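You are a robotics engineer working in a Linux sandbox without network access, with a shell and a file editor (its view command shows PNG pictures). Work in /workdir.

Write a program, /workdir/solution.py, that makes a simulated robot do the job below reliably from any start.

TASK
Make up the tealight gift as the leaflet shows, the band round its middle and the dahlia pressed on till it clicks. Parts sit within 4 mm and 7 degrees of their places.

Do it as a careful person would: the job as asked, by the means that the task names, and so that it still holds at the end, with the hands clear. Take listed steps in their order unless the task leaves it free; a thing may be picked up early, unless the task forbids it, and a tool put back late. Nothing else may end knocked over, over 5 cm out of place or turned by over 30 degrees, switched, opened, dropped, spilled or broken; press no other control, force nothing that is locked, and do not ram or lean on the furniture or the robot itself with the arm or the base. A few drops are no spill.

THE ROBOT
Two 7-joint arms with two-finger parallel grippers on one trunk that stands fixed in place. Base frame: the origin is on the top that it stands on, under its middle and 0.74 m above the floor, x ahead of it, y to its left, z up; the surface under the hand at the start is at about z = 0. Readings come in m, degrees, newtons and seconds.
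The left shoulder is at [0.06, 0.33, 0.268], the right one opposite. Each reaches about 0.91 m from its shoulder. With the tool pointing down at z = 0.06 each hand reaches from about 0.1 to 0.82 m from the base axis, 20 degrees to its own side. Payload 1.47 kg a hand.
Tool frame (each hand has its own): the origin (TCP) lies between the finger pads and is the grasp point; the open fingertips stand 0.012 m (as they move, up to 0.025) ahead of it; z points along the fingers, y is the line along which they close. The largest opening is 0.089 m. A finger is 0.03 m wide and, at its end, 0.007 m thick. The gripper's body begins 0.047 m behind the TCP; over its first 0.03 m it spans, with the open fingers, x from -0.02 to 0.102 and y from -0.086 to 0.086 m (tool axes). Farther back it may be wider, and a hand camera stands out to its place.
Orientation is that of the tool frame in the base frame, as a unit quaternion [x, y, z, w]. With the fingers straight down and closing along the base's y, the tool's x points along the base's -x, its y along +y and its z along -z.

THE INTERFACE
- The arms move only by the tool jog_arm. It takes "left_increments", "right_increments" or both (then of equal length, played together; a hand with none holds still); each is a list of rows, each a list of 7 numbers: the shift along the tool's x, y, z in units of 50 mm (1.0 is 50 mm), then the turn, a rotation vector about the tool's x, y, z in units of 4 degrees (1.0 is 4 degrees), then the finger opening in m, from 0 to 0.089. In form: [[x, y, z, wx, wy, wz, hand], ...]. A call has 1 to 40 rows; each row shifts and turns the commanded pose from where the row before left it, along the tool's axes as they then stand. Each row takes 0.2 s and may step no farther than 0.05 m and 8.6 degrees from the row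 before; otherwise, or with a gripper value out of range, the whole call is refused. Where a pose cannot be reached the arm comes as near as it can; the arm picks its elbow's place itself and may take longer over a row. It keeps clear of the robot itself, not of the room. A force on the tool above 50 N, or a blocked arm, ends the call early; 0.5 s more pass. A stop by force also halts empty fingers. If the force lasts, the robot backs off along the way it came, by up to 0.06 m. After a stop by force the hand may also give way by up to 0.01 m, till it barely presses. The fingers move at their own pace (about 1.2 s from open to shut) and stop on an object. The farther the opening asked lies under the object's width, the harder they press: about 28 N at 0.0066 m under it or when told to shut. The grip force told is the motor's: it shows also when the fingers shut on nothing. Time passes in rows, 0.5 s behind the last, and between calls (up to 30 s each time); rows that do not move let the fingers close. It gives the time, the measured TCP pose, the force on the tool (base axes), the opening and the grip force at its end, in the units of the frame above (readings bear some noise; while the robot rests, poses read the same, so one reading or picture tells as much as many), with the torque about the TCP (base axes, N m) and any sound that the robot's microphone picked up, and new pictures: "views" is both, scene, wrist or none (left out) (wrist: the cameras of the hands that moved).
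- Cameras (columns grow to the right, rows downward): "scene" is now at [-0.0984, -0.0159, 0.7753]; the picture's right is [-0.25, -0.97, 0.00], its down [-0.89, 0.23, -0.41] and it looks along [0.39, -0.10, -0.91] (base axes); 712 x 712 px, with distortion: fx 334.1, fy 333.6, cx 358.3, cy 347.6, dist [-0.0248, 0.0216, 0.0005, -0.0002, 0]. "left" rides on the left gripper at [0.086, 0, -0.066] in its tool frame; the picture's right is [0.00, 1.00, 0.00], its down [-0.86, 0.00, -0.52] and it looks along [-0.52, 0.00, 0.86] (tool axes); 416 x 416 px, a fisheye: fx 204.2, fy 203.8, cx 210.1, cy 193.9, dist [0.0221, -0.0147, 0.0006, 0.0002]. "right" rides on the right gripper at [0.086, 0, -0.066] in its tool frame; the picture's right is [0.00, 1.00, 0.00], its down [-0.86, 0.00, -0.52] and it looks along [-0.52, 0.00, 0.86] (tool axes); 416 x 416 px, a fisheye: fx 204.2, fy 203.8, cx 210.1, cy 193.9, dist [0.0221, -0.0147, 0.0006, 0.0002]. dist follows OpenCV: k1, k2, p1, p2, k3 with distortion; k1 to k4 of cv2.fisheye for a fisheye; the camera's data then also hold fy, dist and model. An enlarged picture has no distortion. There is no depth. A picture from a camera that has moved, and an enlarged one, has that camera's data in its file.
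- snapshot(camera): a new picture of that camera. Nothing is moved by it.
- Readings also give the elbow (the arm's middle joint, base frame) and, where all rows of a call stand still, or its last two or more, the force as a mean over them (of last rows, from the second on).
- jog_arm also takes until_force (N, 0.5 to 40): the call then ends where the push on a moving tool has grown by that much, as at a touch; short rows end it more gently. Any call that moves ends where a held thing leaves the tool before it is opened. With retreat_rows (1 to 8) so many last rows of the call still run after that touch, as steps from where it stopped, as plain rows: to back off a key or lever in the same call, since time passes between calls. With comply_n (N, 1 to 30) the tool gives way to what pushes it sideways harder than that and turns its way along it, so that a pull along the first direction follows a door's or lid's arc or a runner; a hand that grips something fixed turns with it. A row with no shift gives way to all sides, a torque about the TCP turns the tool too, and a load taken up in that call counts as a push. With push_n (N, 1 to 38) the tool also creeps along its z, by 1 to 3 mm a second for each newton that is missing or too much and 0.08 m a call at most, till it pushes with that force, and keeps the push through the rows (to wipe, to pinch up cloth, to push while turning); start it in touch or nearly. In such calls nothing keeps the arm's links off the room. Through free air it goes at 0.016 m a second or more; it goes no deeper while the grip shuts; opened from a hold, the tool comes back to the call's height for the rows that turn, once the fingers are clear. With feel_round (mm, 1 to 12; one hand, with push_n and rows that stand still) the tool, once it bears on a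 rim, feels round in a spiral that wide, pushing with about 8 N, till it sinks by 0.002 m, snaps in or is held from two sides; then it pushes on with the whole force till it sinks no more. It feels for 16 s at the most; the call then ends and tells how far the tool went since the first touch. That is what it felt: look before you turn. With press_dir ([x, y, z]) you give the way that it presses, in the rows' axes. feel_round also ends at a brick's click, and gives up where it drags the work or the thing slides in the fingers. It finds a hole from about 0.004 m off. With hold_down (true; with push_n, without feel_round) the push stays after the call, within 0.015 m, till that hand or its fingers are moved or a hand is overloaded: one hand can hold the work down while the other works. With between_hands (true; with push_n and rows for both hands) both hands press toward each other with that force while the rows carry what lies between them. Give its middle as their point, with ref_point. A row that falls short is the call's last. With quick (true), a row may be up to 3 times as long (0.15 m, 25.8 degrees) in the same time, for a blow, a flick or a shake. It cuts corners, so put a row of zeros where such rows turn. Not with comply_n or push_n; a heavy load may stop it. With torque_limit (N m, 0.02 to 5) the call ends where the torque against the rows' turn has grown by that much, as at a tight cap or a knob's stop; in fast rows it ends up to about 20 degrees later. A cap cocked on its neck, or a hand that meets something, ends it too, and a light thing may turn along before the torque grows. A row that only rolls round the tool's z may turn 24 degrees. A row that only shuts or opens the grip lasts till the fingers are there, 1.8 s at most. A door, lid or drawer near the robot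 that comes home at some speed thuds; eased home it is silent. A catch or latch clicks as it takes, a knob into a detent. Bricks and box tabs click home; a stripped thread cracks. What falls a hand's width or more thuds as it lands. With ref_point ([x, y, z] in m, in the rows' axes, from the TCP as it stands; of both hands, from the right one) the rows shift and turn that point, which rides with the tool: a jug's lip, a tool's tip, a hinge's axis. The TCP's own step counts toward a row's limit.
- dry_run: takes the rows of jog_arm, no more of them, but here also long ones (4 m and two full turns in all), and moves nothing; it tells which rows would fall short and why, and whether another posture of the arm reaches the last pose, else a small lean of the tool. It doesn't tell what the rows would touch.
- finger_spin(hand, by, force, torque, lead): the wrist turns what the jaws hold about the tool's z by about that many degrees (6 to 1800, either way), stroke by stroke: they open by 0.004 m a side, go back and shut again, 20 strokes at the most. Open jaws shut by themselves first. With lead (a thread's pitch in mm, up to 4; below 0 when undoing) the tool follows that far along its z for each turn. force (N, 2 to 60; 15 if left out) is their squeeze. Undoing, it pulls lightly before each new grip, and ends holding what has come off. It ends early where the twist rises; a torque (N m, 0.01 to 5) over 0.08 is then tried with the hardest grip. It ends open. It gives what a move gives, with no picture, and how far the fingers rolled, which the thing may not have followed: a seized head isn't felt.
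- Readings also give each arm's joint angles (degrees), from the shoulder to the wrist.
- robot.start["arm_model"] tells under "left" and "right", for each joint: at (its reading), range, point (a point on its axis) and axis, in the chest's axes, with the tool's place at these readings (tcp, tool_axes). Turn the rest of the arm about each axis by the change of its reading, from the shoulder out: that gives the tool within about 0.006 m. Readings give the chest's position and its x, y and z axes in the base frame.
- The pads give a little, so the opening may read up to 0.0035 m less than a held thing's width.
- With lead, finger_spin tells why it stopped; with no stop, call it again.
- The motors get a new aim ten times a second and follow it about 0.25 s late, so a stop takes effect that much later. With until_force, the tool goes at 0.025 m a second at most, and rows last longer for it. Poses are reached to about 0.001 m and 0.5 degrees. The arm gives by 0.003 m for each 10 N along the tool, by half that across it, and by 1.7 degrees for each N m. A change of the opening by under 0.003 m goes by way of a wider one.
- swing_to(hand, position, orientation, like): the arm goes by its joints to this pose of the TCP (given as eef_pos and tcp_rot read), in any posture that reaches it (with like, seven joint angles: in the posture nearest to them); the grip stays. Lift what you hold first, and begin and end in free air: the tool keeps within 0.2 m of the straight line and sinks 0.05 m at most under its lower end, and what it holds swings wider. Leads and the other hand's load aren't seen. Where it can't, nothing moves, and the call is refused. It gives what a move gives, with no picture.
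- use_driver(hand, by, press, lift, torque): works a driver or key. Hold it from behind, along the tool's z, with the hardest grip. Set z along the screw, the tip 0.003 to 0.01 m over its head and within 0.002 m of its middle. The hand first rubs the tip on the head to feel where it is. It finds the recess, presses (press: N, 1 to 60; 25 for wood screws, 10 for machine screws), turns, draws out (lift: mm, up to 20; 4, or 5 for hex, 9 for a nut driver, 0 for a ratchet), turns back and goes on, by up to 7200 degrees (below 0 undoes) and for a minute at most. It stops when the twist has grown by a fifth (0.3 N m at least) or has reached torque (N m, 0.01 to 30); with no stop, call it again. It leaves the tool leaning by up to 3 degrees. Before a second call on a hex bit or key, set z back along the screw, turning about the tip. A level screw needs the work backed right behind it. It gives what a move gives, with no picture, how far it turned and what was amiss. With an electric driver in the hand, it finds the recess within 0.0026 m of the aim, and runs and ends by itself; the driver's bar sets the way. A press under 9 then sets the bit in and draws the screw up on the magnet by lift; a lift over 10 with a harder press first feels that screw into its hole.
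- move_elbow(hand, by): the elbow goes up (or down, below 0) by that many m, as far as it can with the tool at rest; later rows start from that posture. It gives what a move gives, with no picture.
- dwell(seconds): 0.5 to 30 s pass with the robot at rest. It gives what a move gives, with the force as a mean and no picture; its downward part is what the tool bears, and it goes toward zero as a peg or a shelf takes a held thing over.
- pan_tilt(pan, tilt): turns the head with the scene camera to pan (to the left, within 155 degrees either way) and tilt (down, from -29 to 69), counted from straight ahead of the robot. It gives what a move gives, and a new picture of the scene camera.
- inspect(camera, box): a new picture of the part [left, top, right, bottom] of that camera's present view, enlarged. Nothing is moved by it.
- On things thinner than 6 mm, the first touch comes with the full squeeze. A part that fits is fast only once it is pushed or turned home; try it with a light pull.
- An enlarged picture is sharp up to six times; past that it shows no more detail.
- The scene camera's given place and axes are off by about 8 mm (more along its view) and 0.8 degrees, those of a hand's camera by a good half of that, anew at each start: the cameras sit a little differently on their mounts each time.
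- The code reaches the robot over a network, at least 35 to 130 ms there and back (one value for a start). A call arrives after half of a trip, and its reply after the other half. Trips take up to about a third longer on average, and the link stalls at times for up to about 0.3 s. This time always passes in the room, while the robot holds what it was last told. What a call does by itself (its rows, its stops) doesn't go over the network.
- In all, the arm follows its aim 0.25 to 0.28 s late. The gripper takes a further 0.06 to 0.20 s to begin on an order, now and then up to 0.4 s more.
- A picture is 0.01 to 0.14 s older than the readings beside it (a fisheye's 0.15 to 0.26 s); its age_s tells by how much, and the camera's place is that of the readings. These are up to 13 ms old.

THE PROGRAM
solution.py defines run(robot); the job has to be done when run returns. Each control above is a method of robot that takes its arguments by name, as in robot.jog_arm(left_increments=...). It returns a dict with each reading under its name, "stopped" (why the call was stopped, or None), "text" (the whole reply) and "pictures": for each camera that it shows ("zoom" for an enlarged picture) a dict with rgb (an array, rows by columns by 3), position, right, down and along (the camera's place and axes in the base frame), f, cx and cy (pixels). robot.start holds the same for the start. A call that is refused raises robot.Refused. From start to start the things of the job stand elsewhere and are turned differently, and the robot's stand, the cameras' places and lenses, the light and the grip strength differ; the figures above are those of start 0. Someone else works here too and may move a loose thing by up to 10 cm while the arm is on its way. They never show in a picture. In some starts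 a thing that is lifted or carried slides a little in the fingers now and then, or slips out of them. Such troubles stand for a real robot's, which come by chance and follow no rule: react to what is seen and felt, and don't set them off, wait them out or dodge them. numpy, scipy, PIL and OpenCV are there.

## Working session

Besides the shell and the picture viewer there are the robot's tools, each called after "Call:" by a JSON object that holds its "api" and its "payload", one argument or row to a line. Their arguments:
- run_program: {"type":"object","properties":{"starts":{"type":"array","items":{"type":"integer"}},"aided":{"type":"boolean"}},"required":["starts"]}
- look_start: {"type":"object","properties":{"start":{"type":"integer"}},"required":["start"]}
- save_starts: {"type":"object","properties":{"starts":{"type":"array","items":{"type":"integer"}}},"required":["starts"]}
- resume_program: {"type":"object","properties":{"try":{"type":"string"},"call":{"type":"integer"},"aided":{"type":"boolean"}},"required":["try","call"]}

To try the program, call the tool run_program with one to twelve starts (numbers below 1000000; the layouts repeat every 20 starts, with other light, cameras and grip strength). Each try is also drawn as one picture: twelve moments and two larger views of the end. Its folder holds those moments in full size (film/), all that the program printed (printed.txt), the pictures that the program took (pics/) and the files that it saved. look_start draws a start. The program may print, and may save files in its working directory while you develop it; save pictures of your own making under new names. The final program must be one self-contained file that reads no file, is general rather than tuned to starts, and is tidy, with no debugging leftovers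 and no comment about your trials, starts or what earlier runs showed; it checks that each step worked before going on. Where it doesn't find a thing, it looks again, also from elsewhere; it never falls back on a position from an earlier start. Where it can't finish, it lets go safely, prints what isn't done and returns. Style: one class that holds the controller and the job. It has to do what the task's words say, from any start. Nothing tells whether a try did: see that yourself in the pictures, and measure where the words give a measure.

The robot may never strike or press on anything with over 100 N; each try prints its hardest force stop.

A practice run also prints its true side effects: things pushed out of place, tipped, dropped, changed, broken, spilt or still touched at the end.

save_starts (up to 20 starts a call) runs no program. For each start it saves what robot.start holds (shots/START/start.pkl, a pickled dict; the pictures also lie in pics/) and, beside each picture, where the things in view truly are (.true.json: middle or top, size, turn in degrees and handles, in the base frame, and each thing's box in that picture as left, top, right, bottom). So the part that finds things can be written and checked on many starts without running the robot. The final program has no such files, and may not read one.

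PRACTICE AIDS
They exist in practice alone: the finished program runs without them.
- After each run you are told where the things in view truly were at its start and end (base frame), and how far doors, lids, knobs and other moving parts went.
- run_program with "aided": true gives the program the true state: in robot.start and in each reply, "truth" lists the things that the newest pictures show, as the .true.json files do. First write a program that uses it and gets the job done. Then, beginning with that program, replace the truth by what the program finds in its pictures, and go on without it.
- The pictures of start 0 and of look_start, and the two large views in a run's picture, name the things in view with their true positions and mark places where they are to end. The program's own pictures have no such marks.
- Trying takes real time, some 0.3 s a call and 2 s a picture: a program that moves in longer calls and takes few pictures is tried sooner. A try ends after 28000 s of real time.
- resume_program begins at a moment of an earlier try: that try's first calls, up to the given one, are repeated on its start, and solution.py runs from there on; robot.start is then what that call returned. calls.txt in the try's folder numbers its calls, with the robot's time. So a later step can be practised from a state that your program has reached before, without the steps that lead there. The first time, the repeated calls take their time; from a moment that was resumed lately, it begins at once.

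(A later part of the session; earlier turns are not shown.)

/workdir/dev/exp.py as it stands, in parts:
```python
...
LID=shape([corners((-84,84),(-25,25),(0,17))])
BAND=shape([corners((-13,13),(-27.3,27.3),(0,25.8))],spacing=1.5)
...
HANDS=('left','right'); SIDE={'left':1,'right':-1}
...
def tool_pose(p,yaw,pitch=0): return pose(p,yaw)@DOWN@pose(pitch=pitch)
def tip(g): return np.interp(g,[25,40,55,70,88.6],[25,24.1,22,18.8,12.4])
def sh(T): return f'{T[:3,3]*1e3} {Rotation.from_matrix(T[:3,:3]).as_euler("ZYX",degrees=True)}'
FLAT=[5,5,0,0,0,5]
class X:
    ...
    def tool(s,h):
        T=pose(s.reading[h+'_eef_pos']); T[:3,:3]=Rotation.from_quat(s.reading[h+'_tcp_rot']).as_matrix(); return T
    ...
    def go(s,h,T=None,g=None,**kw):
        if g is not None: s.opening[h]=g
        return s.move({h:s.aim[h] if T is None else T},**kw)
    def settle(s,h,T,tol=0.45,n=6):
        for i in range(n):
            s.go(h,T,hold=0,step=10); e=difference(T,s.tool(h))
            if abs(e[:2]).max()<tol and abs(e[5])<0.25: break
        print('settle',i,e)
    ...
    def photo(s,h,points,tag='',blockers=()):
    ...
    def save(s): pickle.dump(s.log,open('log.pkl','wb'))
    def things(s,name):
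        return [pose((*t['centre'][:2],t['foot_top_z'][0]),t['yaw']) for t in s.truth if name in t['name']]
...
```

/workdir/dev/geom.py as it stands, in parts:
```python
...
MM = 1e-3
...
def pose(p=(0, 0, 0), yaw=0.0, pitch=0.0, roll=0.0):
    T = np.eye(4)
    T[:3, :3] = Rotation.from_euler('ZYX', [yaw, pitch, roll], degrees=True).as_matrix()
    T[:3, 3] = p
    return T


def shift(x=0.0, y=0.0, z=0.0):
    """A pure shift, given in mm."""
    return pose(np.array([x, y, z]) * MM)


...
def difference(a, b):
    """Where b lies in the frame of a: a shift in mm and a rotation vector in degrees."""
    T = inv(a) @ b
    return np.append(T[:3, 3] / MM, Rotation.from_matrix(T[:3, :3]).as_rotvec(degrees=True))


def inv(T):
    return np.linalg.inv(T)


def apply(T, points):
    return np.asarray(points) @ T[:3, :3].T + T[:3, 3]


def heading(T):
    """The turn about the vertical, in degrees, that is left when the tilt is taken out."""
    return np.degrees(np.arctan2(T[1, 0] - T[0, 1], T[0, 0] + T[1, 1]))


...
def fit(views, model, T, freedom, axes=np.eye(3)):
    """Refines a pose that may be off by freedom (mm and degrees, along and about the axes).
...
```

View /workdir/runs/008_start14/film.png

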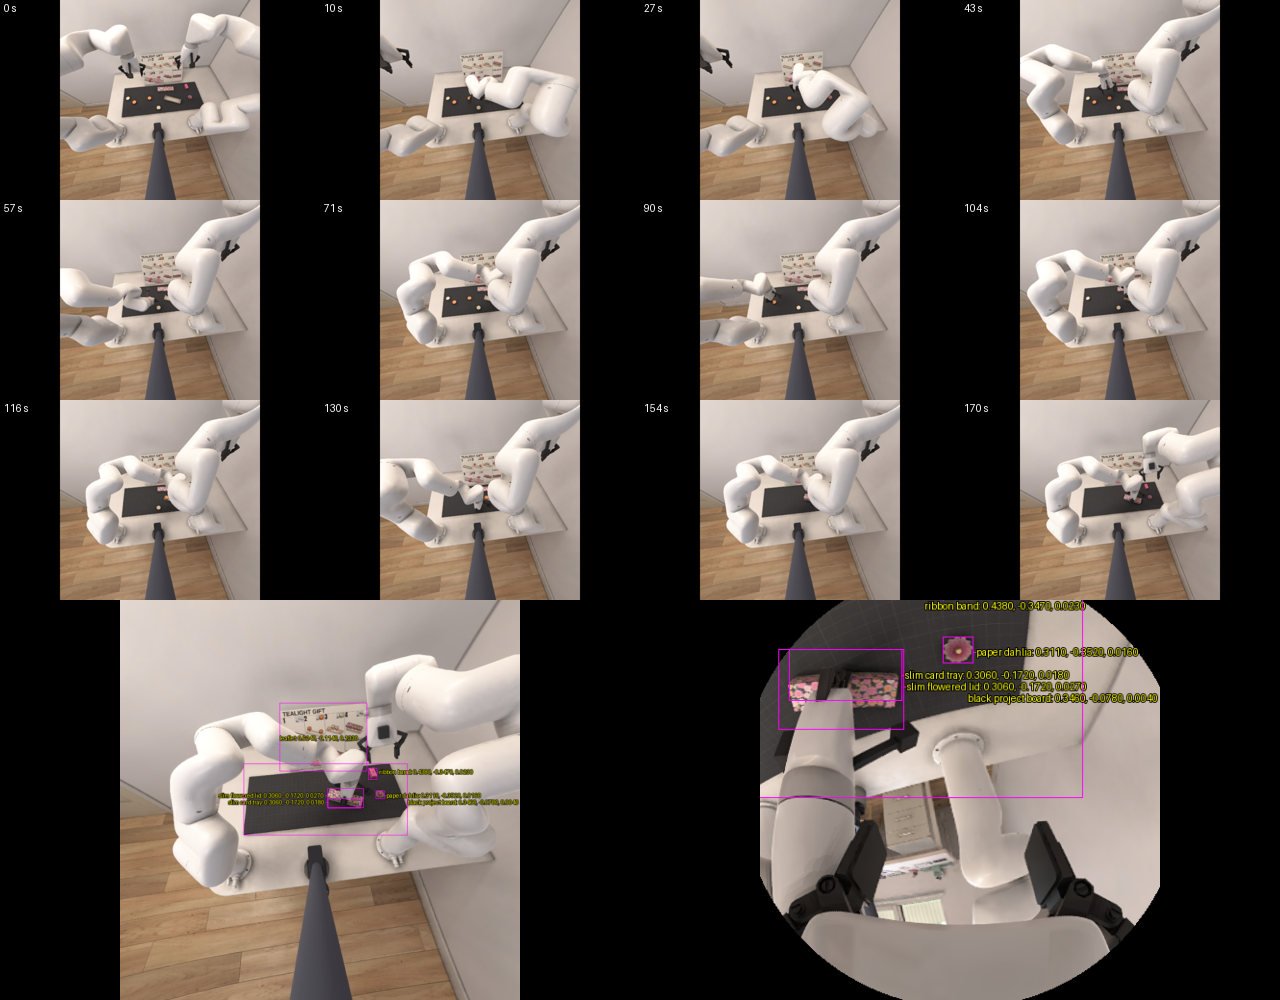

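```bash
cd /workdir; cat > dev/run2.py <<'E'
def run(robot):
    x=X(robot); L,R=HANDS; x.fix=pickle.load(open('/workdir/runs/008_start14/fix.pkl','rb')); x.opening[L]=0
    def truth():
        r=robot.snapshot(camera=L); print([(t['name'],t['centre'],t['yaw'],t['tilt']) for t in r['truth'] if 'tray' in t['name'] or 'lid' in t['name'] or 'band' in t['name']])
    try:
        print(x.reading['right_joint angles'],x.reading['right_elbow'])
        T0=x.tool(L)
        x.go(L,hold=10,push_n=30,v=True); truth()
        x.go(L,shift(z=9)@T0,step=2,hold=3,v=True); truth()
        x.go(L,shift(z=-1)@T0,step=2,until_force=3,v=True)
        P=tool_pose((0.33,-0.38,0.45),-20)
        r=x.reading=robot.swing_to(hand=R,position=list(P[:3,3]),orientation=list(Rotation.from_matrix(P[:3,:3]).as_quat()),like=[10,-30,0,110,0,90,-140]); print(r['text']); x.aim[R]=x.tool(R)
        box=pose((.30667,-.17267,.008),65.52)
        band=pose((.438,-.347,.008),94-180)
        x.go(R,band@tool_pose((0,0,0.1),0),g=75,hold=2,v=True)
        band,q=fit([x.photo(R,x.box(band,13,27,30),'band')],BAND,band,FLAT); print('band',sh(band),q)
        G=tool_pose((0,0,(6+tip(54))*MM),0,20)
        x.go(R,shift(z=30)@band@G,step=15,v=True); x.settle(R,shift(z=30)@band@G); x.go(R,band@G,step=15,v=True); x.go(R,g=0,hold=0,v=True)
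        inhand=inv(x.tool(R))@band
        x.go(R,shift(z=20)@band@G,step=20,v=True)
        goal=box@pose((-0.084-0.013-0.006,0,0),180)
        x.go(R,shift(z=20)@goal@inv(inhand),hold=2,v=True)
        x.settle(R,shift(z=2)@goal@inv(inhand))
        x.go(R,shift(z=-1)@goal@inv(inhand),step=1,until_force=1.5,v=True)
        x.photo(R,x.box(goal,30,27,30),'entry')
        for i in range(6):
            x.go(R,pose(apply(box,[3*MM,0,0])-box[:3,3])@x.aim[R],step=1,until_force=8,v=True); print(difference(box,x.tool(R)@inhand),x.reading['left_ft_force'])
        x.photo(R,x.box(goal,30,27,30),'entry'); truth()
    finally: x.save()
E
cat dev/geom.py dev/exp.py dev/run2.py > solution.py; sed -n 116,120p runs/008_start14/calls.txt
```

```text
116 155.8 s jog_arm
117 158.0 s jog_arm
118 159.9 s jog_arm
119 162.3 s jog_arm
120 163.1 s jog_arm
```

Call:
{"api": "resume_program", "payload": {
  "try": "008_start14",
  "call": 118,
  "aided": true
}}

```text
start 14: the program ran to its end; ended at 206 s after 35 calls; force stops 0; side effects: slim lid is still touched; slim band is still touched; picture: runs/009_start14/film.png
truly, at the start (base frame, m): slim card tray middle [0.307, -0.173, 0.018], turned -114.0 degrees; peach tealight middle [0.345, 0.051, 0.017], turned -85.0 degrees; ivory tealight middle [0.368, 0.263, 0.017], turned 33.0 degrees; ivory tealight middle [0.233, -0.027, 0.017], turned 172.0 degrees; peach tealight middle [0.318, 0.199, 0.017], turned -157.0 degrees; slim flowered lid middle [0.438, -0.123, 0.016], turned -94.0 degrees; ribbon band middle [0.438, -0.347, 0.023], turned 94.0 degrees; paper dahlia middle [0.311, -0.352, 0.016], turned 120.0 degrees; leaflet middle [0.624, -0.114, 0.133], turned -88.0 degrees; black project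 board middle [0.346, -0.078, 0.004], turned -90.0 degrees
truly, at the end (base frame, m): slim card tray middle [0.312, -0.159, 0.018], turned -115.0 degrees; slim flowered lid middle [0.312, -0.159, 0.022], turned -116.0 degrees; ribbon band middle [0.283, -0.26, 0.028], turned 66.0 degrees; paper dahlia middle [0.311, -0.352, 0.016], turned 120.0 degrees; black project board middle [0.346, -0.078, 0.004], turned -90.0 degrees; leaflet middle [0.624, -0.114, 0.133], turned -88.0 degrees
4.95  0.74  0.45 -0.28] F [3.9, -11.8, -1.9] g 0.0544 26.7 j [ 42 -78 -94 180 -83  60 -28] right hand out of reach, approached as far as the arm can: row 1 (row 1: joint 4 at its end (1 is at the shoulder); short by 0.006 m and 0.0 degrees)
22 r 196.4 [ 272.6 -272.7   42.5] e [ 0.18 10.64 -4.95  0.74  0.45 -0.28] F [4.4, -11.9, -0.8] g 0.0544 26.2 j [ 42 -78 -94 180 -83  60 -28] right hand out of reach, approached as far as the arm can: row 1 (row 1: joint 4 at its end (1 is at the shoulder); short by 0.006 m and 0.0 degrees)
settle 5 [ 0.18 10.64 -4.95  0.74  0.45 -0.28]
23 r 197.4 [ 272.9 -271.1   42.8] e [ 2.79 10.25 -7.51  0.69  0.71 -0.19] F [-0.3, -1.5, -0.3] g 0.0544 26.6 j [ 42 -80 -94 180 -84  62 -28] stopped in row 3 (right hand): the force on the tool changed by as much as was asked (hand on the other arm); the commanded pose now lies on the row's line, as far along as the tool got
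25 r 199.1 [ 273.3 -270.3   42.4] e [-2.11  0.01 -0.37  0.03  0.01 -0.16] F [-0.9, -2.8, -0.1] g 0.0544 26.2 j [ 42 -80 -94 180 -84  62 -27]
[-101.67  -10.01    6.61    1.12    0.88 -179.42] [0.5, 3.4, -1.0]
26 r 200.4 [ 275.4 -268.6   42.6] e [-1.96  1.21 -0.67  0.07  0.33 -0.  ] F [-1.6, -3.7, -0.5] g 0.0544 25.8 j [ 44 -80 -95 179 -85  61 -27]
[ -99.1   -11.17    6.82    1.63    1.01 -179.5 ] [2.3, 4.5, -1.5]
27 r 202.0 [ 277.1 -266.4   42.6] e [-1.65  1.48 -0.59  0.06  0.65 -0.07] F [-3.3, -7.2, 0.4] g 0.0544 26.6 j [ 44 -80 -95 179 -85  61 -26]
[ -96.19  -11.81    6.83    2.29    1.   -179.43] [2.5, 5.9, 0.7]
28 r 203.3 [ 278.4 -265.    42.6] e [-2.27  1.62 -0.85  0.05  0.86 -0.05] F [-3.6, -10.3, 2.1] g 0.0544 26.2 j [ 45 -80 -96 179 -85  60 -26]
[ -94.18  -12.41    6.84    2.93    1.02 -179.42] [2.5, 9.6, 1.9]
29 r 204.9 [ 280.4 -262.7   42.3] e [-1.77  2.   -0.37 -0.03  1.13 -0.01] F [-4.4, -14.5, 2.9] g 0.0544 26.0 j [ 46 -80 -96 179 -86  60 -26]
[ -91.    -13.3     6.55    3.76    0.94 -179.45] [3.4, 13.0, 1.1]
30 r 206.1 [ 281.9 -261.5   41.7] e [-1.42  0.86  0.05 -0.05  0.26  0.09] F [-0.3, -0.8, -0.1] g 0.0544 26.3 j [ 46 -80 -97 178 -86  59 -25] stopped in row 3 (right hand): the force on the tool changed by as much as was asked (hand on the other arm); the commanded pose now lies on the row's line, as far along as the tool got
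[ -89.16  -14.17    5.96    4.17    0.93 -179.54] [-0.3, 0.3, 0.2]
[('slim card tray', [0.312, -0.159, 0.018], -115.0, 0), ('slim flowered lid', [0.312, -0.159, 0.022], -116.0, 1), ('ribbon band', [0.283, -0.26, 0.028], 66.0, 2)]
```

```bash
cd /workdir; cut -c1-330 runs/009_start14/printed.txt | grep -v "^left_\|^chest\|^head" | head -34
```

```text
[87.2, 53.9, -145.7, 106.6, 31.2, 118.4, 144.9] [0.1004, -0.1193, 0.4775]
1 l 162.3 [ 308.3 -175.6   31.4] e [ 3.84 -2.49  6.79  0.36  0.5  -0.  ] F [-2.6, 4.8, 26.4] g 0.0498 26.1 j [ 43  35  23 106 -20  42 -38]
[('slim card tray', [0.308, -0.175, 0.018], -115.0, 0), ('slim flowered lid', [0.309, -0.175, 0.02], -115.0, 0), ('ribbon band', [0.438, -0.347, 0.023], 94.0, 0)]
2 l 165.3 [ 306.1 -167.7   31.9] e [-2.36  2.85 15.3   0.23  0.28 -0.1 ] F [0.6, -2.1, 3.6] g 0.0498 26.3 j [ 42  34  23 108 -20  42 -38]
[('slim card tray', [0.307, -0.168, 0.018], -115.0, 0), ('slim flowered lid', [0.306, -0.167, 0.021], -115.0, 0), ('ribbon band', [0.438, -0.347, 0.023], 94.0, 0)]
3 l 166.9 [ 307.  -169.3   35. ] e [-1.37  1.31  2.2  -0.77 -0.49  0.26] F [-1.2, 0.2, -0.1] g 0.0498 25.4 j [ 43  35  23 106 -20  44 -38]
t: 174.1
right_eef_pos: [0.3297, -0.3797, 0.4503]
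right_tcp_rot: [0.176, 0.984, 0.0, 0.002]
right_ft_force: [0.3, 0.3, -0.2]
right_ft_torque: [-0.01, 0.05, 0.01]
right_finger_gap: 0.089
right_gripper_force: 0.1
right_joint angles: [19.1, -35.8, -16.5, 109.6, -10.0, 104.7, -156.7]
right_elbow: [-0.0603, -0.3875, 0.5336]
4 r 177.2 [ 435.9 -347.2  109. ] e [-0.05 -2.11 -1.    0.41 -0.07 -0.21] F [-0.4, 0.2, 0.0] g 0.0748 0.0 j [ 10  -7 -12 146  -2  41 -95]
band [ 438.56 -347.43    8.  ] [-85.91  -0.     0.  ] 1.0
6 r 178.7 [ 438.  -348.5   64.7] e [-1.46 -0.63  1.    0.12  0.06 -0.09] F [-0.5, 0.9, 0.2] g 0.0748 0.1 j [   7    5  -18  142   31   44 -130]
settle 5 [-0.02 -0.36 -0.07  0.13  0.05 -0.16]
13 r 184.6 [ 438.3 -348.1   35.8] e [-0.73 -0.3   0.1   0.12  0.06 -0.09] F [0.0, 1.1, -0.8] g 0.0748 0.1 j [   7   10  -17  142   36   40 -134]
14 r 186.5 [ 438.4 -348.1   35.8] e [-0.52 -0.11  0.06  0.09  0.03 -0.14] F [0.5, 0.2, 0.5] g 0.0544 26.1 j [   7   10  -17  142   36   40 -134]
15 r 187.6 [ 438.1 -348.    55.6] e [-0.69 -0.5   0.32 -0.04  0.06 -0.12] F [-0.4, 0.0, -0.1] g 0.0544 26.4 j [   7    6  -18  142   33   42 -131]
16 r 189.2 [ 304.1 -283.9   55.4] e [ 1.02 43.96  0.75  2.51  0.74 -5.72] F [9.5, -9.5, -2.9] g 0.0544 26.0 j [   9  -26   -9  177   37   27 -104] right hand out of reach, approached as far as the arm can: row 5 (row 5: the arm would meet the robot's body; short by 0.008 m and 1.0 degrees)
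17 r 192.4 [ 275.4 -273.3   44.7] e [ 1.5  13.43 -6.81  1.01  0.85 -0.88] F [1.9, -11.1, -2.8] g 0.0544 26.9 j [ 42 -64 -87 180 -74  46 -32] right hand out of reach, approached as far as the arm can: row 4 (row 4: the arm would meet the robot's body; short by 0.007 m and 1.0 degrees)
18 r 193.3 [ 272.6 -272.7   42.5] e [ 0.18 10.64 -4.95  0.68  0.55 -0.29] F [3.6, -13.1, -2.1] g 0.0544 25.9 j [ 42 -78 -94 180 -83  60 -28] right hand out of reach, approached as far as the arm can: row 2 (row 2: joint 4 at its end (1 is at the shoulder); short by 0.006 m and 1.0 degrees)
19 r 194.1 [ 272.6 -272.7   42.5] e [ 0.18 10.64 -4.95  0.74  0.45 -0.28] F [3.1, -13.4, -0.8] g 0.0544 26.0 j [ 42 -78 -94 180 -83  60 -28] right hand out of reach, approached as far as the arm can: row 1 (row 1: joint 4 at its end (1 is at the shoulder); short by 0.006 m and 0.0 degrees)
20 r 194.8 [ 272.6 -272.7   42.5] e [ 0.18 10.64 -4.95  0.74  0.45 -0.28] F [3.8, -12.4, -2.5] g 0.0544 26.4 j [ 42 -78 -94 180 -83  60 -28] right hand out of reach, approached as far as the arm can: row 1 (row 1: joint 4 at its end (1 is at the shoulder); short by 0.005 m and 0.0 degrees)
21 r 195.6 [ 272.6 -272.7   42.5] e [ 0.18 10.64 -4.95  0.74  0.45 -0.28] F [3.9, -11.8, -1.9] g 0.0544 26.7 j [ 42 -78 -94 180 -83  60 -28] right hand out of reach, approached as far as the arm can: row 1 (row 1: joint 4 at its end (1 is at the shoulder); short by 0.006 m and 0.0 degrees)
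22 r 196.4 [ 272.6 -272.7   42.5] e [ 0.18 10.64 -4.95  0.74  0.45 -0.28] F [4.4, -11.9, -0.8] g 0.0544 26.2 j [ 42 -78 -94 180 -83  60 -28] right hand out of reach, approached as far as the arm can: row 1 (row 1: joint 4 at its end (1 is at the shoulder); short by 0.006 m and 0.0 degrees)
settle 5 [ 0.18 10.64 -4.95  0.74  0.45 -0.28]
23 r 197.4 [ 272.9 -271.1   42.8] e [ 2.79 10.25 -7.51  0.69  0.71 -0.19] F [-0.3, -1.5, -0.3] g 0.0544 26.6 j [ 42 -80 -94 180 -84  62 -28] stopped in row 3 (right hand): the force on the tool changed by as much as was asked (hand on the other arm); the commanded pose now lies on the row's line, as far along as the tool got
25 r 199.1 [ 273.3 -270.3   42.4] e [-2.11  0.01 -0.37  0.03  0.01 -0.16] F [-0.9, -2.8, -0.1] g 0.0544 26.2 j [ 42 -80 -94 180 -84  62 -27]
[-101.67  -10.01    6.61    1.12    0.88 -179.42] [0.5, 3.4, -1.0]
26 r 200.4 [ 275.4 -268.6   42.6] e [-1.96  1.21 -0.67  0.07  0.33 -0.  ] F [-1.6, -3.7, -0.5] g 0.0544 25.8 j [ 44 -80 -95 179 -85  61 -27]
```

View /workdir/runs/009_start14/film.png

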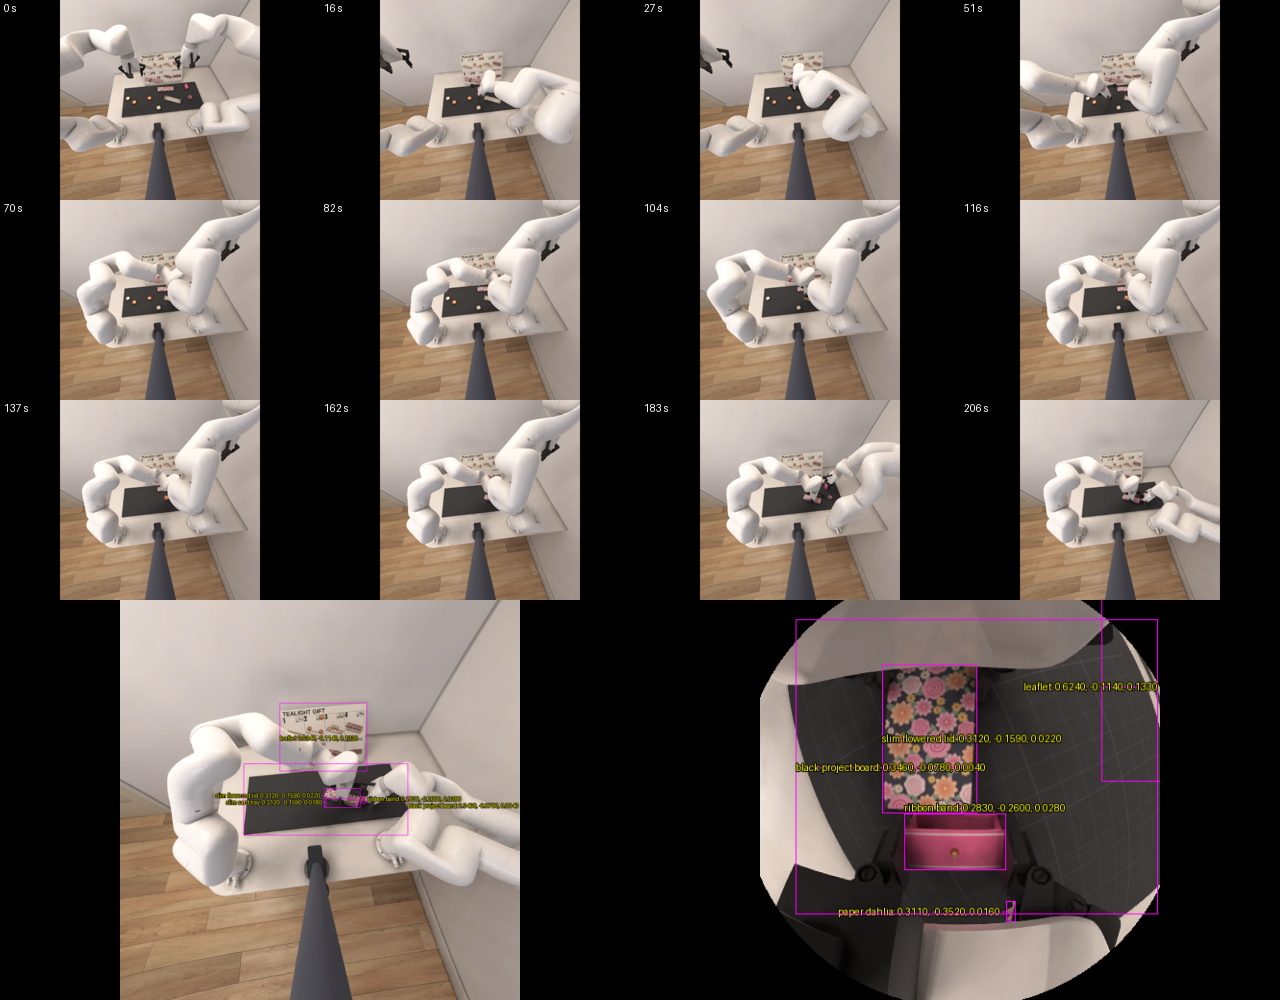

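```bash
cd /workdir; cat > dev/run3.py <<'E'
def run(robot):
    x=X(robot); L,R=HANDS; x.fix=pickle.load(open('/workdir/runs/008_start14/fix.pkl','rb')); x.opening[L]=0
    def truth():
        r=robot.snapshot(camera=L); x.n+=1; print([(t['name'],t['centre'],t['yaw'],t['tilt']) for t in r['truth'] if 'tray' in t['name'] or 'lid' in t['name'] or 'band' in t['name']])
    try:
        P=tool_pose((0.33,-0.38,0.45),-20)
        r=x.reading=robot.swing_to(hand=R,position=list(P[:3,3]),orientation=list(Rotation.from_matrix(P[:3,:3]).as_quat()),like=[10,-30,0,110,0,90,-140]); x.aim[R]=x.tool(R); x.n+=1
        box=pose((.30667,-.17267,.008),65.52); inh=inv(x.tool(L))@box
        box=pose((.38,.0,.008),90)
        x.go(L,shift(z=2)@box@inv(inh),step=12,turn=3,v=True); x.go(L,shift(z=.5)@box@inv(inh),v=True)
        x.go(L,g=70,hold=0); x.go(L,shift(z=70)@x.aim[L])
        box=box@pose(yaw=180)@shift(z=4.5)
        x.go(L,box@tool_pose((0,0,0.1),0),hold=2,v=True)
        box,q=fit([x.photo(L,x.box(box,84,25,17),'lid')],LID,box,FLAT); print('box',sh(box),q)
        GB=tool_pose((-0.078,0,0.028),0,-18)
        x.settle(L,shift(z=25)@box@GB); x.go(L,box@GB,step=10,v=True); x.go(L,g=0,hold=0,v=True)
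        box=box@shift(z=-4.5)
        band=pose((.438,-.347,.008),94)
        x.go(R,band@tool_pose((0,0,0.1),0),g=75,hold=2,v=True)
        band,q=fit([x.photo(R,x.box(band,13,27,30),'band')],BAND,band,FLAT); print('band',sh(band),q)
        G=tool_pose((-0.007,0,(8+tip(54))*MM),0,-18)
        x.settle(R,shift(z=30)@band@G); x.go(R,band@G,step=15,v=True); x.go(R,g=0,hold=0,v=True)
        inhand=inv(x.tool(R))@band; inhand[1,3]=0
        x.go(R,shift(z=20)@band@G,step=20,v=True)
        goal=box@pose((0.084+0.013+0.006,0,0),180)
        x.go(R,shift(z=20)@goal@inv(inhand),hold=2,v=True)
        x.settle(R,shift(z=2)@goal@inv(inhand))
        x.go(R,shift(z=-2)@goal@inv(inhand),step=1,until_force=1.5,v=True)
        x.photo(R,x.box(goal,30,27,30),'entry'); print('MARK',x.n)
        for i in range(7):
            x.go(R,pose(apply(box,[-3*MM,0,0])-box[:3,3])@x.aim[R],step=1,until_force=8,v=True); print(difference(box,x.tool(R)@inhand),x.reading['left_ft_force'])
        x.photo(R,x.box(goal,30,27,30),'entry'); truth()
    finally: x.save()
E
cat dev/geom.py dev/exp.py dev/run3.py > solution.py
```

```text
(no output)
```

Call:
{"api": "resume_program", "payload": {
  "try": "008_start14",
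  "call": 117,
  "aided": true
}}

```text
start 14: the program ran to its end; ended at 218 s after 37 calls; force stops 0; side effects: slim lid is still touched; picture: runs/010_start14/film.png
truly, at the start (base frame, m): slim card tray middle [0.307, -0.173, 0.018], turned -114.0 degrees; peach tealight middle [0.345, 0.051, 0.017], turned -85.0 degrees; ivory tealight middle [0.368, 0.263, 0.017], turned 33.0 degrees; ivory tealight middle [0.233, -0.027, 0.017], turned 172.0 degrees; peach tealight middle [0.318, 0.199, 0.017], turned -157.0 degrees; slim flowered lid middle [0.438, -0.123, 0.016], turned -94.0 degrees; ribbon band middle [0.438, -0.347, 0.023], turned 94.0 degrees; paper dahlia middle [0.311, -0.352, 0.016], turned 120.0 degrees; leaflet middle [0.624, -0.114, 0.133], turned -88.0 degrees; black project board middle [0.346, -0.078, 0.004], turned -90.0 degrees
truly, at the end (base frame, m): slim card tray middle [0.379, 0.009, 0.018], turned -90.0 degrees; slim flowered lid middle [0.379, 0.009, 0.021], turned -90.0 degrees; ribbon band middle [0.387, -0.168, 0.023], turned 91.0 degrees; paper dahlia middle [0.311, -0.352, 0.016], turned 120.0 degrees; black project board middle [0.346, -0.078, 0.004], turned -90.0 degrees; leaflet middle [0.624, -0.114, 0.133], turned -88.0 degrees
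.12 -346.91    8.  ] [94.04 -0.    0.  ] 0.99852556
settle 3 [ 0.41  0.35 -0.3  -0.25  0.16  0.14]
19 r 197.6 [ 436.7 -353.9   39.6] e [-0.57  1.91 -1.35 -0.27  0.16 -0.02] F [-0.5, -0.7, 0.0] g 0.0747 0.1 j [-30   8  19 143  25  36  54]
20 r 199.5 [ 436.6 -353.8   39.6] e [-0.5   1.43 -0.91 -0.19  0.11 -0.01] F [-0.2, -0.3, 0.4] g 0.0544 26.7 j [-30   8  19 143  25  36  54]
21 r 200.4 [ 437.6 -354.    58.7] e [-0.14  1.02 -0.54  0.07 -0.16  0.01] F [0.4, -0.1, 0.6] g 0.0544 26.2 j [-30   5  19 143  26  40  54]
22 r 203.3 [ 377.6 -108.7   59.1] e [ 0.29  0.82  0.43 -0.09 -0.06 -0.01] F [-0.4, -0.3, 0.7] g 0.0 20.0 j [ -7   1  39 151  40  24  86] stopped in row 10 (right hand): the held thing left the tool; the commanded pose is now the measured one
settle 3 [ 0.1   0.32  0.49 -0.09 -0.06 -0.01]
27 r 208.1 [ 378.6 -108.5   37.6] e [-0.06 -0.18  0.01 -0.09 -0.06 -0.01] F [-0.5, -0.4, -0.3] g 0.0 20.3 j [ -6   6  38 151  39  19  86]
MARK 28
29 r 209.5 [ 378.2 -105.3   37.8] e [-0.29  0.28 -0.12 -0.06 -0.04 -0.01] F [-0.6, -0.6, 1.2] g 0.0 20.7 j [ -6   6  39 151  38  18  86]
[  99.71   -0.28   -1.78   -0.09   -0.13 -179.96] [-0.5, 0.2, 0.2]
30 r 210.9 [ 377.4 -103.3   37.7] e [ 0.78  1.01 -0.29  0.05  0.06  0.06] F [0.3, -2.5, 0.6] g 0.0 20.6 j [ -6   6  39 151  38  18  87]
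[ 97.77  -1.04  -1.89  -0.05   0.02 179.94] [-0.3, 1.0, -0.3]
31 r 212.2 [ 378.2 -101.8   37.3] e [ 2.1  -0.09 -0.29  0.05  0.19  0.12] F [-0.4, -6.5, -0.8] g 0.0 21.1 j [ -5   7  38 151  37  18  88]
[ 96.35  -0.24  -2.31  -0.29   0.04 179.86] [-0.9, 4.8, 0.6]
32 r 213.6 [ 378.5 -100.2   37.1] e [ 2.86 -0.36 -0.44 -0.01  0.23  0.34] F [-0.1, -9.4, 3.3] g 0.0 21.0 j [ -5   7  38 151  37  18  89]
[ 94.79   0.02  -2.52  -0.43   0.22 179.64] [-0.4, 7.7, 2.0]
33 r 215.0 [378.7 -99.   37.5] e [ 3.59 -0.45 -1.23 -0.01  0.32  0.24] F [-0.2, -12.5, 0.3] g 0.0 21.3 j [ -5   7  38 150  36  18  90]
[ 93.68   0.21  -2.14  -0.68   0.22 179.64] [-0.3, 10.9, 2.2]
34 r 216.3 [378.7 -97.6  37.4] e [ 4.07 -0.32 -1.25  0.11  0.31  0.39] F [-0.4, -16.0, 2.9] g 0.0 21.3 j [ -4   7  38 150  36  18  90]
[ 92.33   0.26  -2.25  -0.83   0.16 179.38] [-0.6, 12.3, 1.7]
35 r 217.7 [378.6 -95.9  37.4] e [ 1.24  0.09 -0.39 -0.07  0.23  0.09] F [1.0, -18.6, 1.3] g 0.0 20.7 j [ -4   7  38 150  35  18  92]
[ 90.76   0.11  -2.28  -1.18   0.3  179.31] [0.2, 16.0, 3.1]
[('slim card tray', [0.379, 0.009, 0.018], -90.0, 0), ('slim flowered lid', [0.379, 0.009, 0.021], -90.0, 0), ('ribbon band', [0.387, -0.168, 0.023], 91.0, 0)]
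```

```bash
cd /workdir; cut -c1-230 runs/010_start14/printed.txt | head -14; sed -n 134,144p runs/010_start14/calls.txt
```

```text
2 l 168.3 [378.3   2.4  40.8] e [ 0.25  1.3  -0.1   0.11  0.02  0.05] F [-0.5, -0.7, 0.9] g 0.0498 26.0 j [ 27  17  19 131 -11  34 -36]
3 l 169.2 [378.8   2.2  38.7] e [0.45 0.8  0.5  0.11 0.02 0.05] F [0.6, 0.0, -0.2] g 0.0498 26.4 j [ 27  18  19 131 -11  33 -36]
6 l 177.1 [379.3  -0.5 114.5] e [-0.5  -0.7  -2.    0.16  0.   -0.16] F [1.2, 0.2, 0.3] g 0.0701 0.1 j [ 37   7   9 128  -2  44 137]
box [378.59   1.21  12.5 ] [-90.17  -0.     0.  ] 0.9678899
settle 2 [ 0.15 -0.01  0.16 -0.09  0.02  0.1 ]
11 l 183.3 [378.2  81.6  40.3] e [ 2.33 -0.62 -0.55 -0.09  0.02  0.1 ] F [-0.1, 0.5, -0.5] g 0.0701 0.0 j [ 28   6   8 148  44  20  85]
12 l 185.2 [378.2  81.6  40.3] e [ 1.63 -0.43 -0.38 -0.07  0.01  0.07] F [-0.5, 0.0, -0.3] g 0.05 25.9 j [ 28   6   8 148  44  20  85]
13 r 192.3 [ 437.9 -348.8  108.7] e [ 1.79  0.23 -0.7  -0.01  0.16  0.19] F [0.0, -0.2, 0.6] g 0.0747 0.0 j [-28  -7  25 146   4  41  80]
band [ 438.12 -346.91    8.  ] [94.04 -0.    0.  ] 0.99852556
settle 3 [ 0.41  0.35 -0.3  -0.25  0.16  0.14]
19 r 197.6 [ 436.7 -353.9   39.6] e [-0.57  1.91 -1.35 -0.27  0.16 -0.02] F [-0.5, -0.7, 0.0] g 0.0747 0.1 j [-30   8  19 143  25  36  54]
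20 r 199.5 [ 436.6 -353.8   39.6] e [-0.5   1.43 -0.91 -0.19  0.11 -0.01] F [-0.2, -0.3, 0.4] g 0.0544 26.7 j [-30   8  19 143  25  36  54]
21 r 200.4 [ 437.6 -354.    58.7] e [-0.14  1.02 -0.54  0.07 -0.16  0.01] F [0.4, -0.1, 0.6] g 0.0544 26.2 j [-30   5  19 143  26  40  54]
22 r 203.3 [ 377.6 -108.7   59.1] e [ 0.29  0.82  0.43 -0.09 -0.06 -0.01] F [-0.4, -0.3, 0.7] g 0.0 20.0 j [ -7   1  39 151  40  24  86] stopped in row 10 (right hand): the held thing left the tool; the commanded pose is now the m
134 195.5 s jog_arm
135 196.2 s jog_arm
136 197.6 s jog_arm
137 199.5 s jog_arm
138 200.4 s jog_arm
139 203.3 s jog_arm
140 204.3 s jog_arm
141 205.1 s jog_arm
142 205.8 s jog_arm
143 206.6 s jog_arm
144 208.1 s jog_arm
```

```bash
cd /workdir; cat > dev/run4.py <<'E'
def run(robot):
    x=X(robot); L,R=HANDS; x.fix=pickle.load(open('/workdir/runs/008_start14/fix.pkl','rb')); x.opening[L]=0
    def truth():
        r=robot.snapshot(camera=L); x.n+=1; print([(t['name'],t['centre'],t['yaw'],t['tilt']) for t in r['truth'] if 'tray' in t['name'] or 'lid' in t['name'] or 'band' in t['name']])
    try:
        box=pose((.37859,.00121,.008),-90.17)
        band=pose((.387,-.168,.008),91)
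        x.go(R,shift(z=30)@x.aim[R])
        x.go(R,band@tool_pose((0,0,0.1),0),g=75,hold=2,v=True)
        band,q=fit([x.photo(R,x.box(band,13,27,30),'band')],BAND,band,FLAT); print('band',sh(band),q)
        G=tool_pose((-0.007,0,(8+tip(54))*MM),0,-18)
        x.settle(R,shift(z=30)@band@G); x.go(R,band@G,step=15,v=True); x.go(R,g=0,hold=0,v=True)
        inhand=inv(x.tool(R))@band; inhand[1,3]=0
        goal=box@pose((0.084+0.013+0.004,0,0),180)
        x.go(R,shift(z=2)@goal@inv(inhand),step=15,v=True)
        x.settle(R,shift(z=2)@goal@inv(inhand))
        x.go(R,shift(z=-2)@goal@inv(inhand),step=1,until_force=1.5,v=True)
        x.photo(R,x.box(goal,30,27,30),'entry'); print('MARK',x.n)
        for i in range(6):
            x.go(R,pose(apply(box,[-2*MM,0,0])-box[:3,3])@x.aim[R],step=1,until_force=8,v=True); print(difference(box,x.tool(R)@inhand),x.reading['left_ft_force'])
        x.photo(R,x.box(goal,30,27,30),'entry'); truth()
    finally: x.save()
E
cat dev/geom.py dev/exp.py dev/run4.py > solution.py
```

```text
(no output)
```

Call:
{"api": "resume_program", "payload": {
  "try": "010_start14",
  "call": 139,
  "aided": true
}}

```text
start 14: the program ran to its end; ended at 227 s after 24 calls; force stops 0; side effects: slim lid is still touched; slim band is still touched; picture: runs/011_start14/film.png
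truly, at the start (base frame, m): slim card tray middle [0.307, -0.173, 0.018], turned -114.0 degrees; peach tealight middle [0.345, 0.051, 0.017], turned -85.0 degrees; ivory tealight middle [0.368, 0.263, 0.017], turned 33.0 degrees; ivory tealight middle [0.233, -0.027, 0.017], turned 172.0 degrees; peach tealight middle [0.318, 0.199, 0.017], turned -157.0 degrees; slim flowered lid middle [0.438, -0.123, 0.016], turned -94.0 degrees; ribbon band middle [0.438, -0.347, 0.023], turned 94.0 degrees; paper dahlia middle [0.311, -0.352, 0.016], turned 120.0 degrees; leaflet middle [0.624, -0.114, 0.133], turned -88.0 degrees; black project board middle [0.346, -0.078, 0.004], turned -90.0 degrees
truly, at the end (base frame, m): slim card tray middle [0.379, 0.008, 0.018], turned -90.0 degrees; slim flowered lid middle [0.379, 0.006, 0.021], turned -90.0 degrees; ribbon band middle [0.379, -0.078, 0.027], turned 90.0 degrees; paper dahlia middle [0.311, -0.352, 0.016], turned 120.0 degrees; black project board middle [0.346, -0.078, 0.004], turned -90.0 degrees; leaflet middle [0.624, -0.114, 0.133], turned -88.0 degrees
  -167.5  108.2] e [-0.48 -1.01 -0.2   0.08 -0.08  0.03] F [0.0, 0.0, 0.0] g 0.0751 0.0 j [-20 -12  47 148  14  41 105]
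band [ 390.84 -165.96    8.  ] [89.82  0.    0.  ] 0.33257762
settle 1 [-0.18 -0.29 -0.01  0.06  0.02  0.06]
6 r 210.1 [ 391.8 -173.3   38.7] e [ 0.14 -0.99 -0.64  0.06  0.02  0.06] F [-0.3, 0.0, 0.4] g 0.0751 0.0 j [-16   3  37 153  41  23  74]
7 r 211.8 [ 391.6 -173.9   38.8] e [ 0.64 -0.49 -0.73  0.04  0.01  0.04] F [0.1, -0.5, -1.2] g 0.0 22.0 j [-16   3  37 153  41  23  74]
8 r 213.6 [ 378.4 -109.1   42.3] e [ 0.85 -0.17 -1.85  0.    0.    0.01] F [0.9, -2.6, 2.0] g 0.0 21.0 j [ -9   5  41 152  39  19  86]
settle 5 [-0.49 -0.67 -0.79  0.08 -0.24 -0.  ]
15 r 219.2 [ 378.6 -107.6   42.4] e [-1.85 -0.37 -5.29  0.26 -0.25  0.05] F [1.8, -1.3, 1.9] g 0.0 20.5 j [ -9   5  41 152  40  19  85] stopped in row 2 (right hand): the force on the tool changed by as much as was asked; the commanded pose now lies on the row's line, as far along as the tool got
MARK 16
17 r 220.4 [ 377.9 -106.1   42.5] e [ 0.45  0.7  -0.26  0.01  0.17  0.08] F [0.2, -5.7, 5.9] g 0.0 21.1 j [ -9   5  41 152  39  19  86]
[ 99.34  -0.19   3.71   0.13  -0.34 179.79] [-0.1, 2.7, -0.3]
18 r 221.6 [ 377.3 -104.6   43. ] e [ 0.64  1.09 -0.81  0.09  0.2   0.04] F [1.1, -6.6, 6.4] g 0.0 21.1 j [ -8   5  42 152  39  18  86]
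[ 97.88  -0.75   4.2    0.    -0.46 179.78] [-0.6, 4.3, 0.3]
19 r 222.7 [ 377.3 -103.9   43.1] e [ 1.65  0.76 -1.07  0.01  0.22  0.2 ] F [-0.7, -8.4, 7.0] g 0.0 21.1 j [ -8   5  41 151  39  19  87]
[ 97.23  -0.79   4.29  -0.12  -0.3  179.63] [-1.8, 4.2, 1.3]
20 r 223.9 [ 377.5 -102.7   43.1] e [ 1.92  0.33 -0.99  0.01  0.15  0.14] F [-0.1, -8.1, 7.6] g 0.0 21.2 j [ -8   5  41 151  39  18  87]
[ 96.02  -0.6    4.29  -0.12  -0.3  179.63] [-0.7, 6.4, 1.4]
21 r 225.3 [ 377.5 -101.7   44.2] e [ 1.95  0.22 -2.05 -0.08  0.19  0.11] F [-0.1, -2.7, 2.1] g 0.0 20.5 j [ -8   5  41 151  38  19  88] stopped in row 3 (right hand): the force on the tool changed by as much as was asked; the commanded pose now lies on the row's line, as far along as the tool got
[ 95.07  -0.64   5.38  -0.25  -0.17 179.64] [0.1, 3.4, 0.8]
22 r 226.5 [ 377.6 -100.5   44.7] e [ 0.61 -0.1  -0.72  0.27  0.08  0.12] F [-0.1, -4.8, 3.3] g 0.0 20.6 j [ -8   5  41 151  38  19  88]
[ 93.91  -0.4    5.87  -0.38  -0.51 179.45] [-0.3, 2.9, -0.1]
[('slim card tray', [0.379, 0.008, 0.018], -90.0, 0), ('slim flowered lid', [0.379, 0.006, 0.021], -90.0, 0), ('ribbon band', [0.379, -0.078, 0.027], 90.0, 28)]
```

```bash
cd /workdir; python - <<'E'
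s=open('dev/run4.py').read()
s=s.replace("band=pose((.387,-.168,.008),91)\n        x.go(R,shift(z=30)@x.aim[R])","x.go(R,shift(z=50)@x.aim[R],g=75,hold=2)\n        x.truth=robot.snapshot(camera=R)['truth']; print([t for t in x.truth if 'band' in t['name']]); band=x.things('band')[0]; band=band@pose(yaw=180*(heading(band)<0))")
s=s.replace("print('band',sh(band),q)","print('band',sh(band),q); assert q>.6")
s=s.replace("x.go(R,shift(z=2)@goal@inv(inhand),step=15,v=True)","x.go(R,shift(z=4)@x.aim[R]); x.go(R,shift(z=4)@goal@inv(inhand),step=15,v=True); assert x.reading['right_finger_gap']>.05")
open('dev/run4.py','w').write(s)
E
cat dev/geom.py dev/exp.py dev/run4.py > solution.py
```

```text
(no output)
```

Call:
{"api": "resume_program", "payload": {
  "try": "010_start14",
  "call": 139,
  "aided": true
}}

```text
start 14: the program ran to its end; ended at 223 s after 21 calls; force stops 0; side effects: slim lid is still touched; slim band is still touched; picture: runs/012_start14/film.png
truly, at the start (base frame, m): slim card tray middle [0.307, -0.173, 0.018], turned -114.0 degrees; peach tealight middle [0.345, 0.051, 0.017], turned -85.0 degrees; ivory tealight middle [0.368, 0.263, 0.017], turned 33.0 degrees; ivory tealight middle [0.233, -0.027, 0.017], turned 172.0 degrees; peach tealight middle [0.318, 0.199, 0.017], turned -157.0 degrees; slim flowered lid middle [0.438, -0.123, 0.016], turned -94.0 degrees; ribbon band middle [0.438, -0.347, 0.023], turned 94.0 degrees; paper dahlia middle [0.311, -0.352, 0.016], turned 120.0 degrees; leaflet middle [0.624, -0.114, 0.133], turned -88.0 degrees; black project board middle [0.346, -0.078, 0.004], turned -90.0 degrees
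truly, at the end (base frame, m): slim card tray middle [0.378, 0.005, 0.018], turned -90.0 degrees; slim flowered lid middle [0.378, 0.003, 0.021], turned -90.0 degrees; ribbon band middle [0.378, -0.089, 0.024], turned 90.0 degrees; paper dahlia middle [0.311, -0.352, 0.016], turned 120.0 degrees; black project board middle [0.346, -0.078, 0.004], turned -90.0 degrees; leaflet middle [0.624, -0.114, 0.133], turned -88.0 degrees
n band', 'centre': [0.379, -0.101, 0.023], 'size': [0.026, 0.055, 0.03], 'yaw': 91.0, 'tilt': 0, 'foot_top_z': [0.008, 0.038]}]
2 r 206.0 [ 380.3 -100.9  108.2] e [-0.08 -1.3  -0.2   0.08  0.24  0.19] F [0.0, -0.8, -0.5] g 0.0742 0.2 j [-19  -6  55 142   7  41 120]
band [ 378.65 -100.93    8.  ] [90.93 -0.    0.  ] 0.8877371
settle 1 [ 0.   -0.43 -0.9   0.05 -0.15 -0.07]
6 r 209.9 [ 379.2 -108.6   37.9] e [ 0.72 -0.43  0.02 -0.03 -0.07 -0.06] F [0.1, -0.4, 0.2] g 0.0742 0.1 j [-14   7  46 151  37  18  86]
7 r 211.8 [ 379.3 -108.5   38.5] e [ 0.23 -0.4  -0.53 -0.02 -0.05 -0.04] F [-0.5, -0.2, 0.2] g 0.0545 25.7 j [-14   7  46 151  36  18  86]
9 r 213.7 [ 379.4 -107.3   42.9] e [-0.19 -1.12 -0.36 -0.03  0.   -0.11] F [-0.7, 0.2, -0.5] g 0.0545 26.2 j [-14   6  46 151  37  19  87]
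settle 0 [-0.35 -0.02 -0.2   0.04 -0.07 -0.2 ]
11 r 216.0 [ 378.8 -107.4   37.8] e [-0.38 -0.52 -1.24  0.2   0.01  0.27] F [-0.3, 0.4, 0.2] g 0.0545 26.4 j [-14   7  46 152  37  17  87] stopped in row 5 (right hand): the force on the tool changed by as much as was asked; the commanded pose now lies on the row's line, as far along as the tool got
MARK 12
13 r 217.2 [ 379.1 -106.5   37.8] e [ 1.04 -0.3  -0.34 -0.    0.    0.  ] F [0.1, -0.3, 0.4] g 0.0545 26.1 j [-14   7  46 152  37  17  87]
[100.13   0.91  -0.7   -0.02  -0.16 179.68] [0.3, 0.5, 0.2]
14 r 218.4 [ 379.1 -102.9   38.6] e [-1.04 -0.2  -0.5  -0.    0.    0.  ] F [-0.3, 0.7, -1.2] g 0.0545 26.0 j [-13   7  46 151  36  17  88]
[ 96.53   0.9    0.1   -0.02  -0.16 179.68] [0.3, -0.6, 1.2]
15 r 219.5 [ 379.3 -100.9   38.6] e [-0.73 -0.33 -0.35 -0.08  0.08  0.01] F [-0.9, -0.1, -0.7] g 0.0545 26.6 j [-13   7  46 151  36  17  89]
[ 94.58   1.05   0.09  -0.15  -0.04 179.7 ] [-0.5, -0.6, 0.8]
16 r 220.7 [379.5 -99.   38.7] e [-0.45 -0.43 -0.37 -0.08  0.22 -0.15] F [0.4, -2.5, 1.0] g 0.0545 26.4 j [-12   7  46 151  35  17  90]
[ 92.76   1.24   0.17  -0.4   -0.08 179.86] [1.1, 2.2, -0.3]
17 r 221.8 [378.9 -97.7  38.1] e [ 0.54  0.3   0.09 -0.04  0.32 -0.03] F [0.1, -4.0, 0.9] g 0.0545 26.4 j [-12   8  45 151  34  17  91]
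[ 91.55   0.64  -0.46  -0.67  -0.06 179.78] [-0.6, 3.0, 0.1]
18 r 223.0 [378.4 -96.3  38.4] e [ 0.86  0.71 -0.41 -0.02  0.21  0.06] F [1.1, -5.3, -1.2] g 0.0545 26.5 j [-12   8  45 151  34  17  91]
[ 90.15   0.14  -0.15  -0.65  -0.04 179.7 ] [-0.3, 4.6, 1.4]
[('slim card tray', [0.378, 0.005, 0.018], -90.0, 0), ('slim flowered lid', [0.378, 0.003, 0.021], -90.0, 0), ('ribbon band', [0.378, -0.089, 0.024], 90.0, 1)]
```

```bash
cd /workdir; cat > dev/run5.py <<'E'
def run(robot):
    x=X(robot); L,R=HANDS; x.fix=pickle.load(open('/workdir/runs/008_start14/fix.pkl','rb')); x.opening={L:0,R:0}
    def truth():
        r=robot.snapshot(camera=L); x.n+=1; print([(t['name'],t['centre'],t['yaw'],t['tilt']) for t in r['truth'] if 'tray' in t['name'] or 'lid' in t['name'] or 'band' in t['name']])
    try:
        x.go(R,shift(y=-5)@x.aim[R],step=2,v=True)
        x.go(R,shift(z=-6)@x.aim[R],step=1,until_force=6,v=True); truth()
        for i in range(6):
            x.go(R,shift(y=2.5)@x.aim[R],step=1,v=True)
        truth()
        x.photo(R,x.box(x.tool(R),30,27,30),'entry')
    finally: x.save()
E
cat dev/geom.py dev/exp.py dev/run5.py > solution.py; tail -3 runs/012_start14/calls.txt
```

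```text
158 223.0 s jog_arm
159 223.1 s inspect
160 223.1 s snapshot
```

Call:
{"api": "resume_program", "payload": {
  "try": "012_start14",
  "call": 158,
  "aided": true
}}

```text
start 14: the program ran to its end; ended at 234 s after 11 calls; force stops 0; side effects: slim lid is still touched; slim band is still touched; picture: runs/013_start14/film.png
truly, at the start (base frame, m): slim card tray middle [0.307, -0.173, 0.018], turned -114.0 degrees; peach tealight middle [0.345, 0.051, 0.017], turned -85.0 degrees; ivory tealight middle [0.368, 0.263, 0.017], turned 33.0 degrees; ivory tealight middle [0.233, -0.027, 0.017], turned 172.0 degrees; peach tealight middle [0.318, 0.199, 0.017], turned -157.0 degrees; slim flowered lid middle [0.438, -0.123, 0.016], turned -94.0 degrees; ribbon band middle [0.438, -0.347, 0.023], turned 94.0 degrees; paper dahlia middle [0.311, -0.352, 0.016], turned 120.0 degrees; leaflet middle [0.624, -0.114, 0.133], turned -88.0 degrees; black project board middle [0.346, -0.078, 0.004], turned -90.0 degrees
truly, at the end (base frame, m): slim card tray middle [0.379, 0.009, 0.018], turned -90.0 degrees; slim flowered lid middle [0.379, 0.006, 0.021], turned -90.0 degrees; ribbon band middle [0.379, -0.084, 0.023], turned 90.0 degrees; paper dahlia middle [0.311, -0.352, 0.016], turned 120.0 degrees; black project board middle [0.346, -0.078, 0.004], turned -90.0 degrees; leaflet middle [0.624, -0.114, 0.133], turned -88.0 degrees
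1 r 224.4 [378.  -99.3  38. ] e [-1.84  0.62  1.11 -0.09 -0.25 -0.07] F [-0.3, -1.1, 0.1] g 0.0543 26.2 j [-13   7  46 151  36  17  89]
2 r 225.4 [ 378.1 -100.    37.7] e [-2.36  0.33 -4.86 -0.07 -0.18 -0.05] F [0.1, -0.9, -0.3] g 0.0543 26.3 j [-13   7  46 151  36  17  89] stopped in row 2 (right hand): the force on the tool changed by as much as was asked; the commanded pose now lies on the row's line, as far along as the tool got
[('slim card tray', [0.379, 0.002, 0.018], -90.0, 0), ('slim flowered lid', [0.379, 0.002, 0.021], -90.0, 0), ('ribbon band', [0.378, -0.093, 0.023], 90.0, 0)]
4 r 226.8 [378.2 -98.4  37.8] e [ 0.82 -0.11 -0.37  0.08  0.08 -0.01] F [-2.7, -5.2, 3.9] g 0.0543 26.0 j [-12   7  46 151  35  17  90]
5 r 228.2 [377.8 -97.1  37.8] e [ 1.72  0.32 -0.63  0.14  0.3  -0.02] F [1.1, -4.6, 0.5] g 0.0543 26.0 j [-12   8  45 151  34  17  91]
6 r 229.6 [378.2 -95.4  37.7] e [ 2.   -0.18 -0.59  0.02  0.29 -0.  ] F [-2.1, -5.9, 2.2] g 0.0543 26.0 j [-11   8  45 151  34  17  92]
7 r 230.9 [378.5 -94.1  37.9] e [ 2.48 -0.44 -0.96 -0.08  0.29 -0.07] F [-3.6, -11.2, 4.6] g 0.0543 26.2 j [-11   8  45 151  33  17  92]
8 r 232.3 [378.7 -92.3  37.9] e [ 2.4  -0.51 -0.88  0.04  0.46  0.02] F [-1.4, -12.2, 3.0] g 0.0543 26.0 j [-10   8  44 150  32  17  93]
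9 r 233.6 [378.6 -91.5  38. ] e [ 3.27 -0.27 -1.22  0.04  0.47  0.09] F [-1.2, -14.5, 2.6] g 0.0543 26.7 j [-10   8  44 150  32  16  94]
[('slim card tray', [0.379, 0.009, 0.018], -90.0, 0), ('slim flowered lid', [0.379, 0.006, 0.021], -90.0, 0), ('ribbon band', [0.379, -0.084, 0.023], 90.0, 1)]
```

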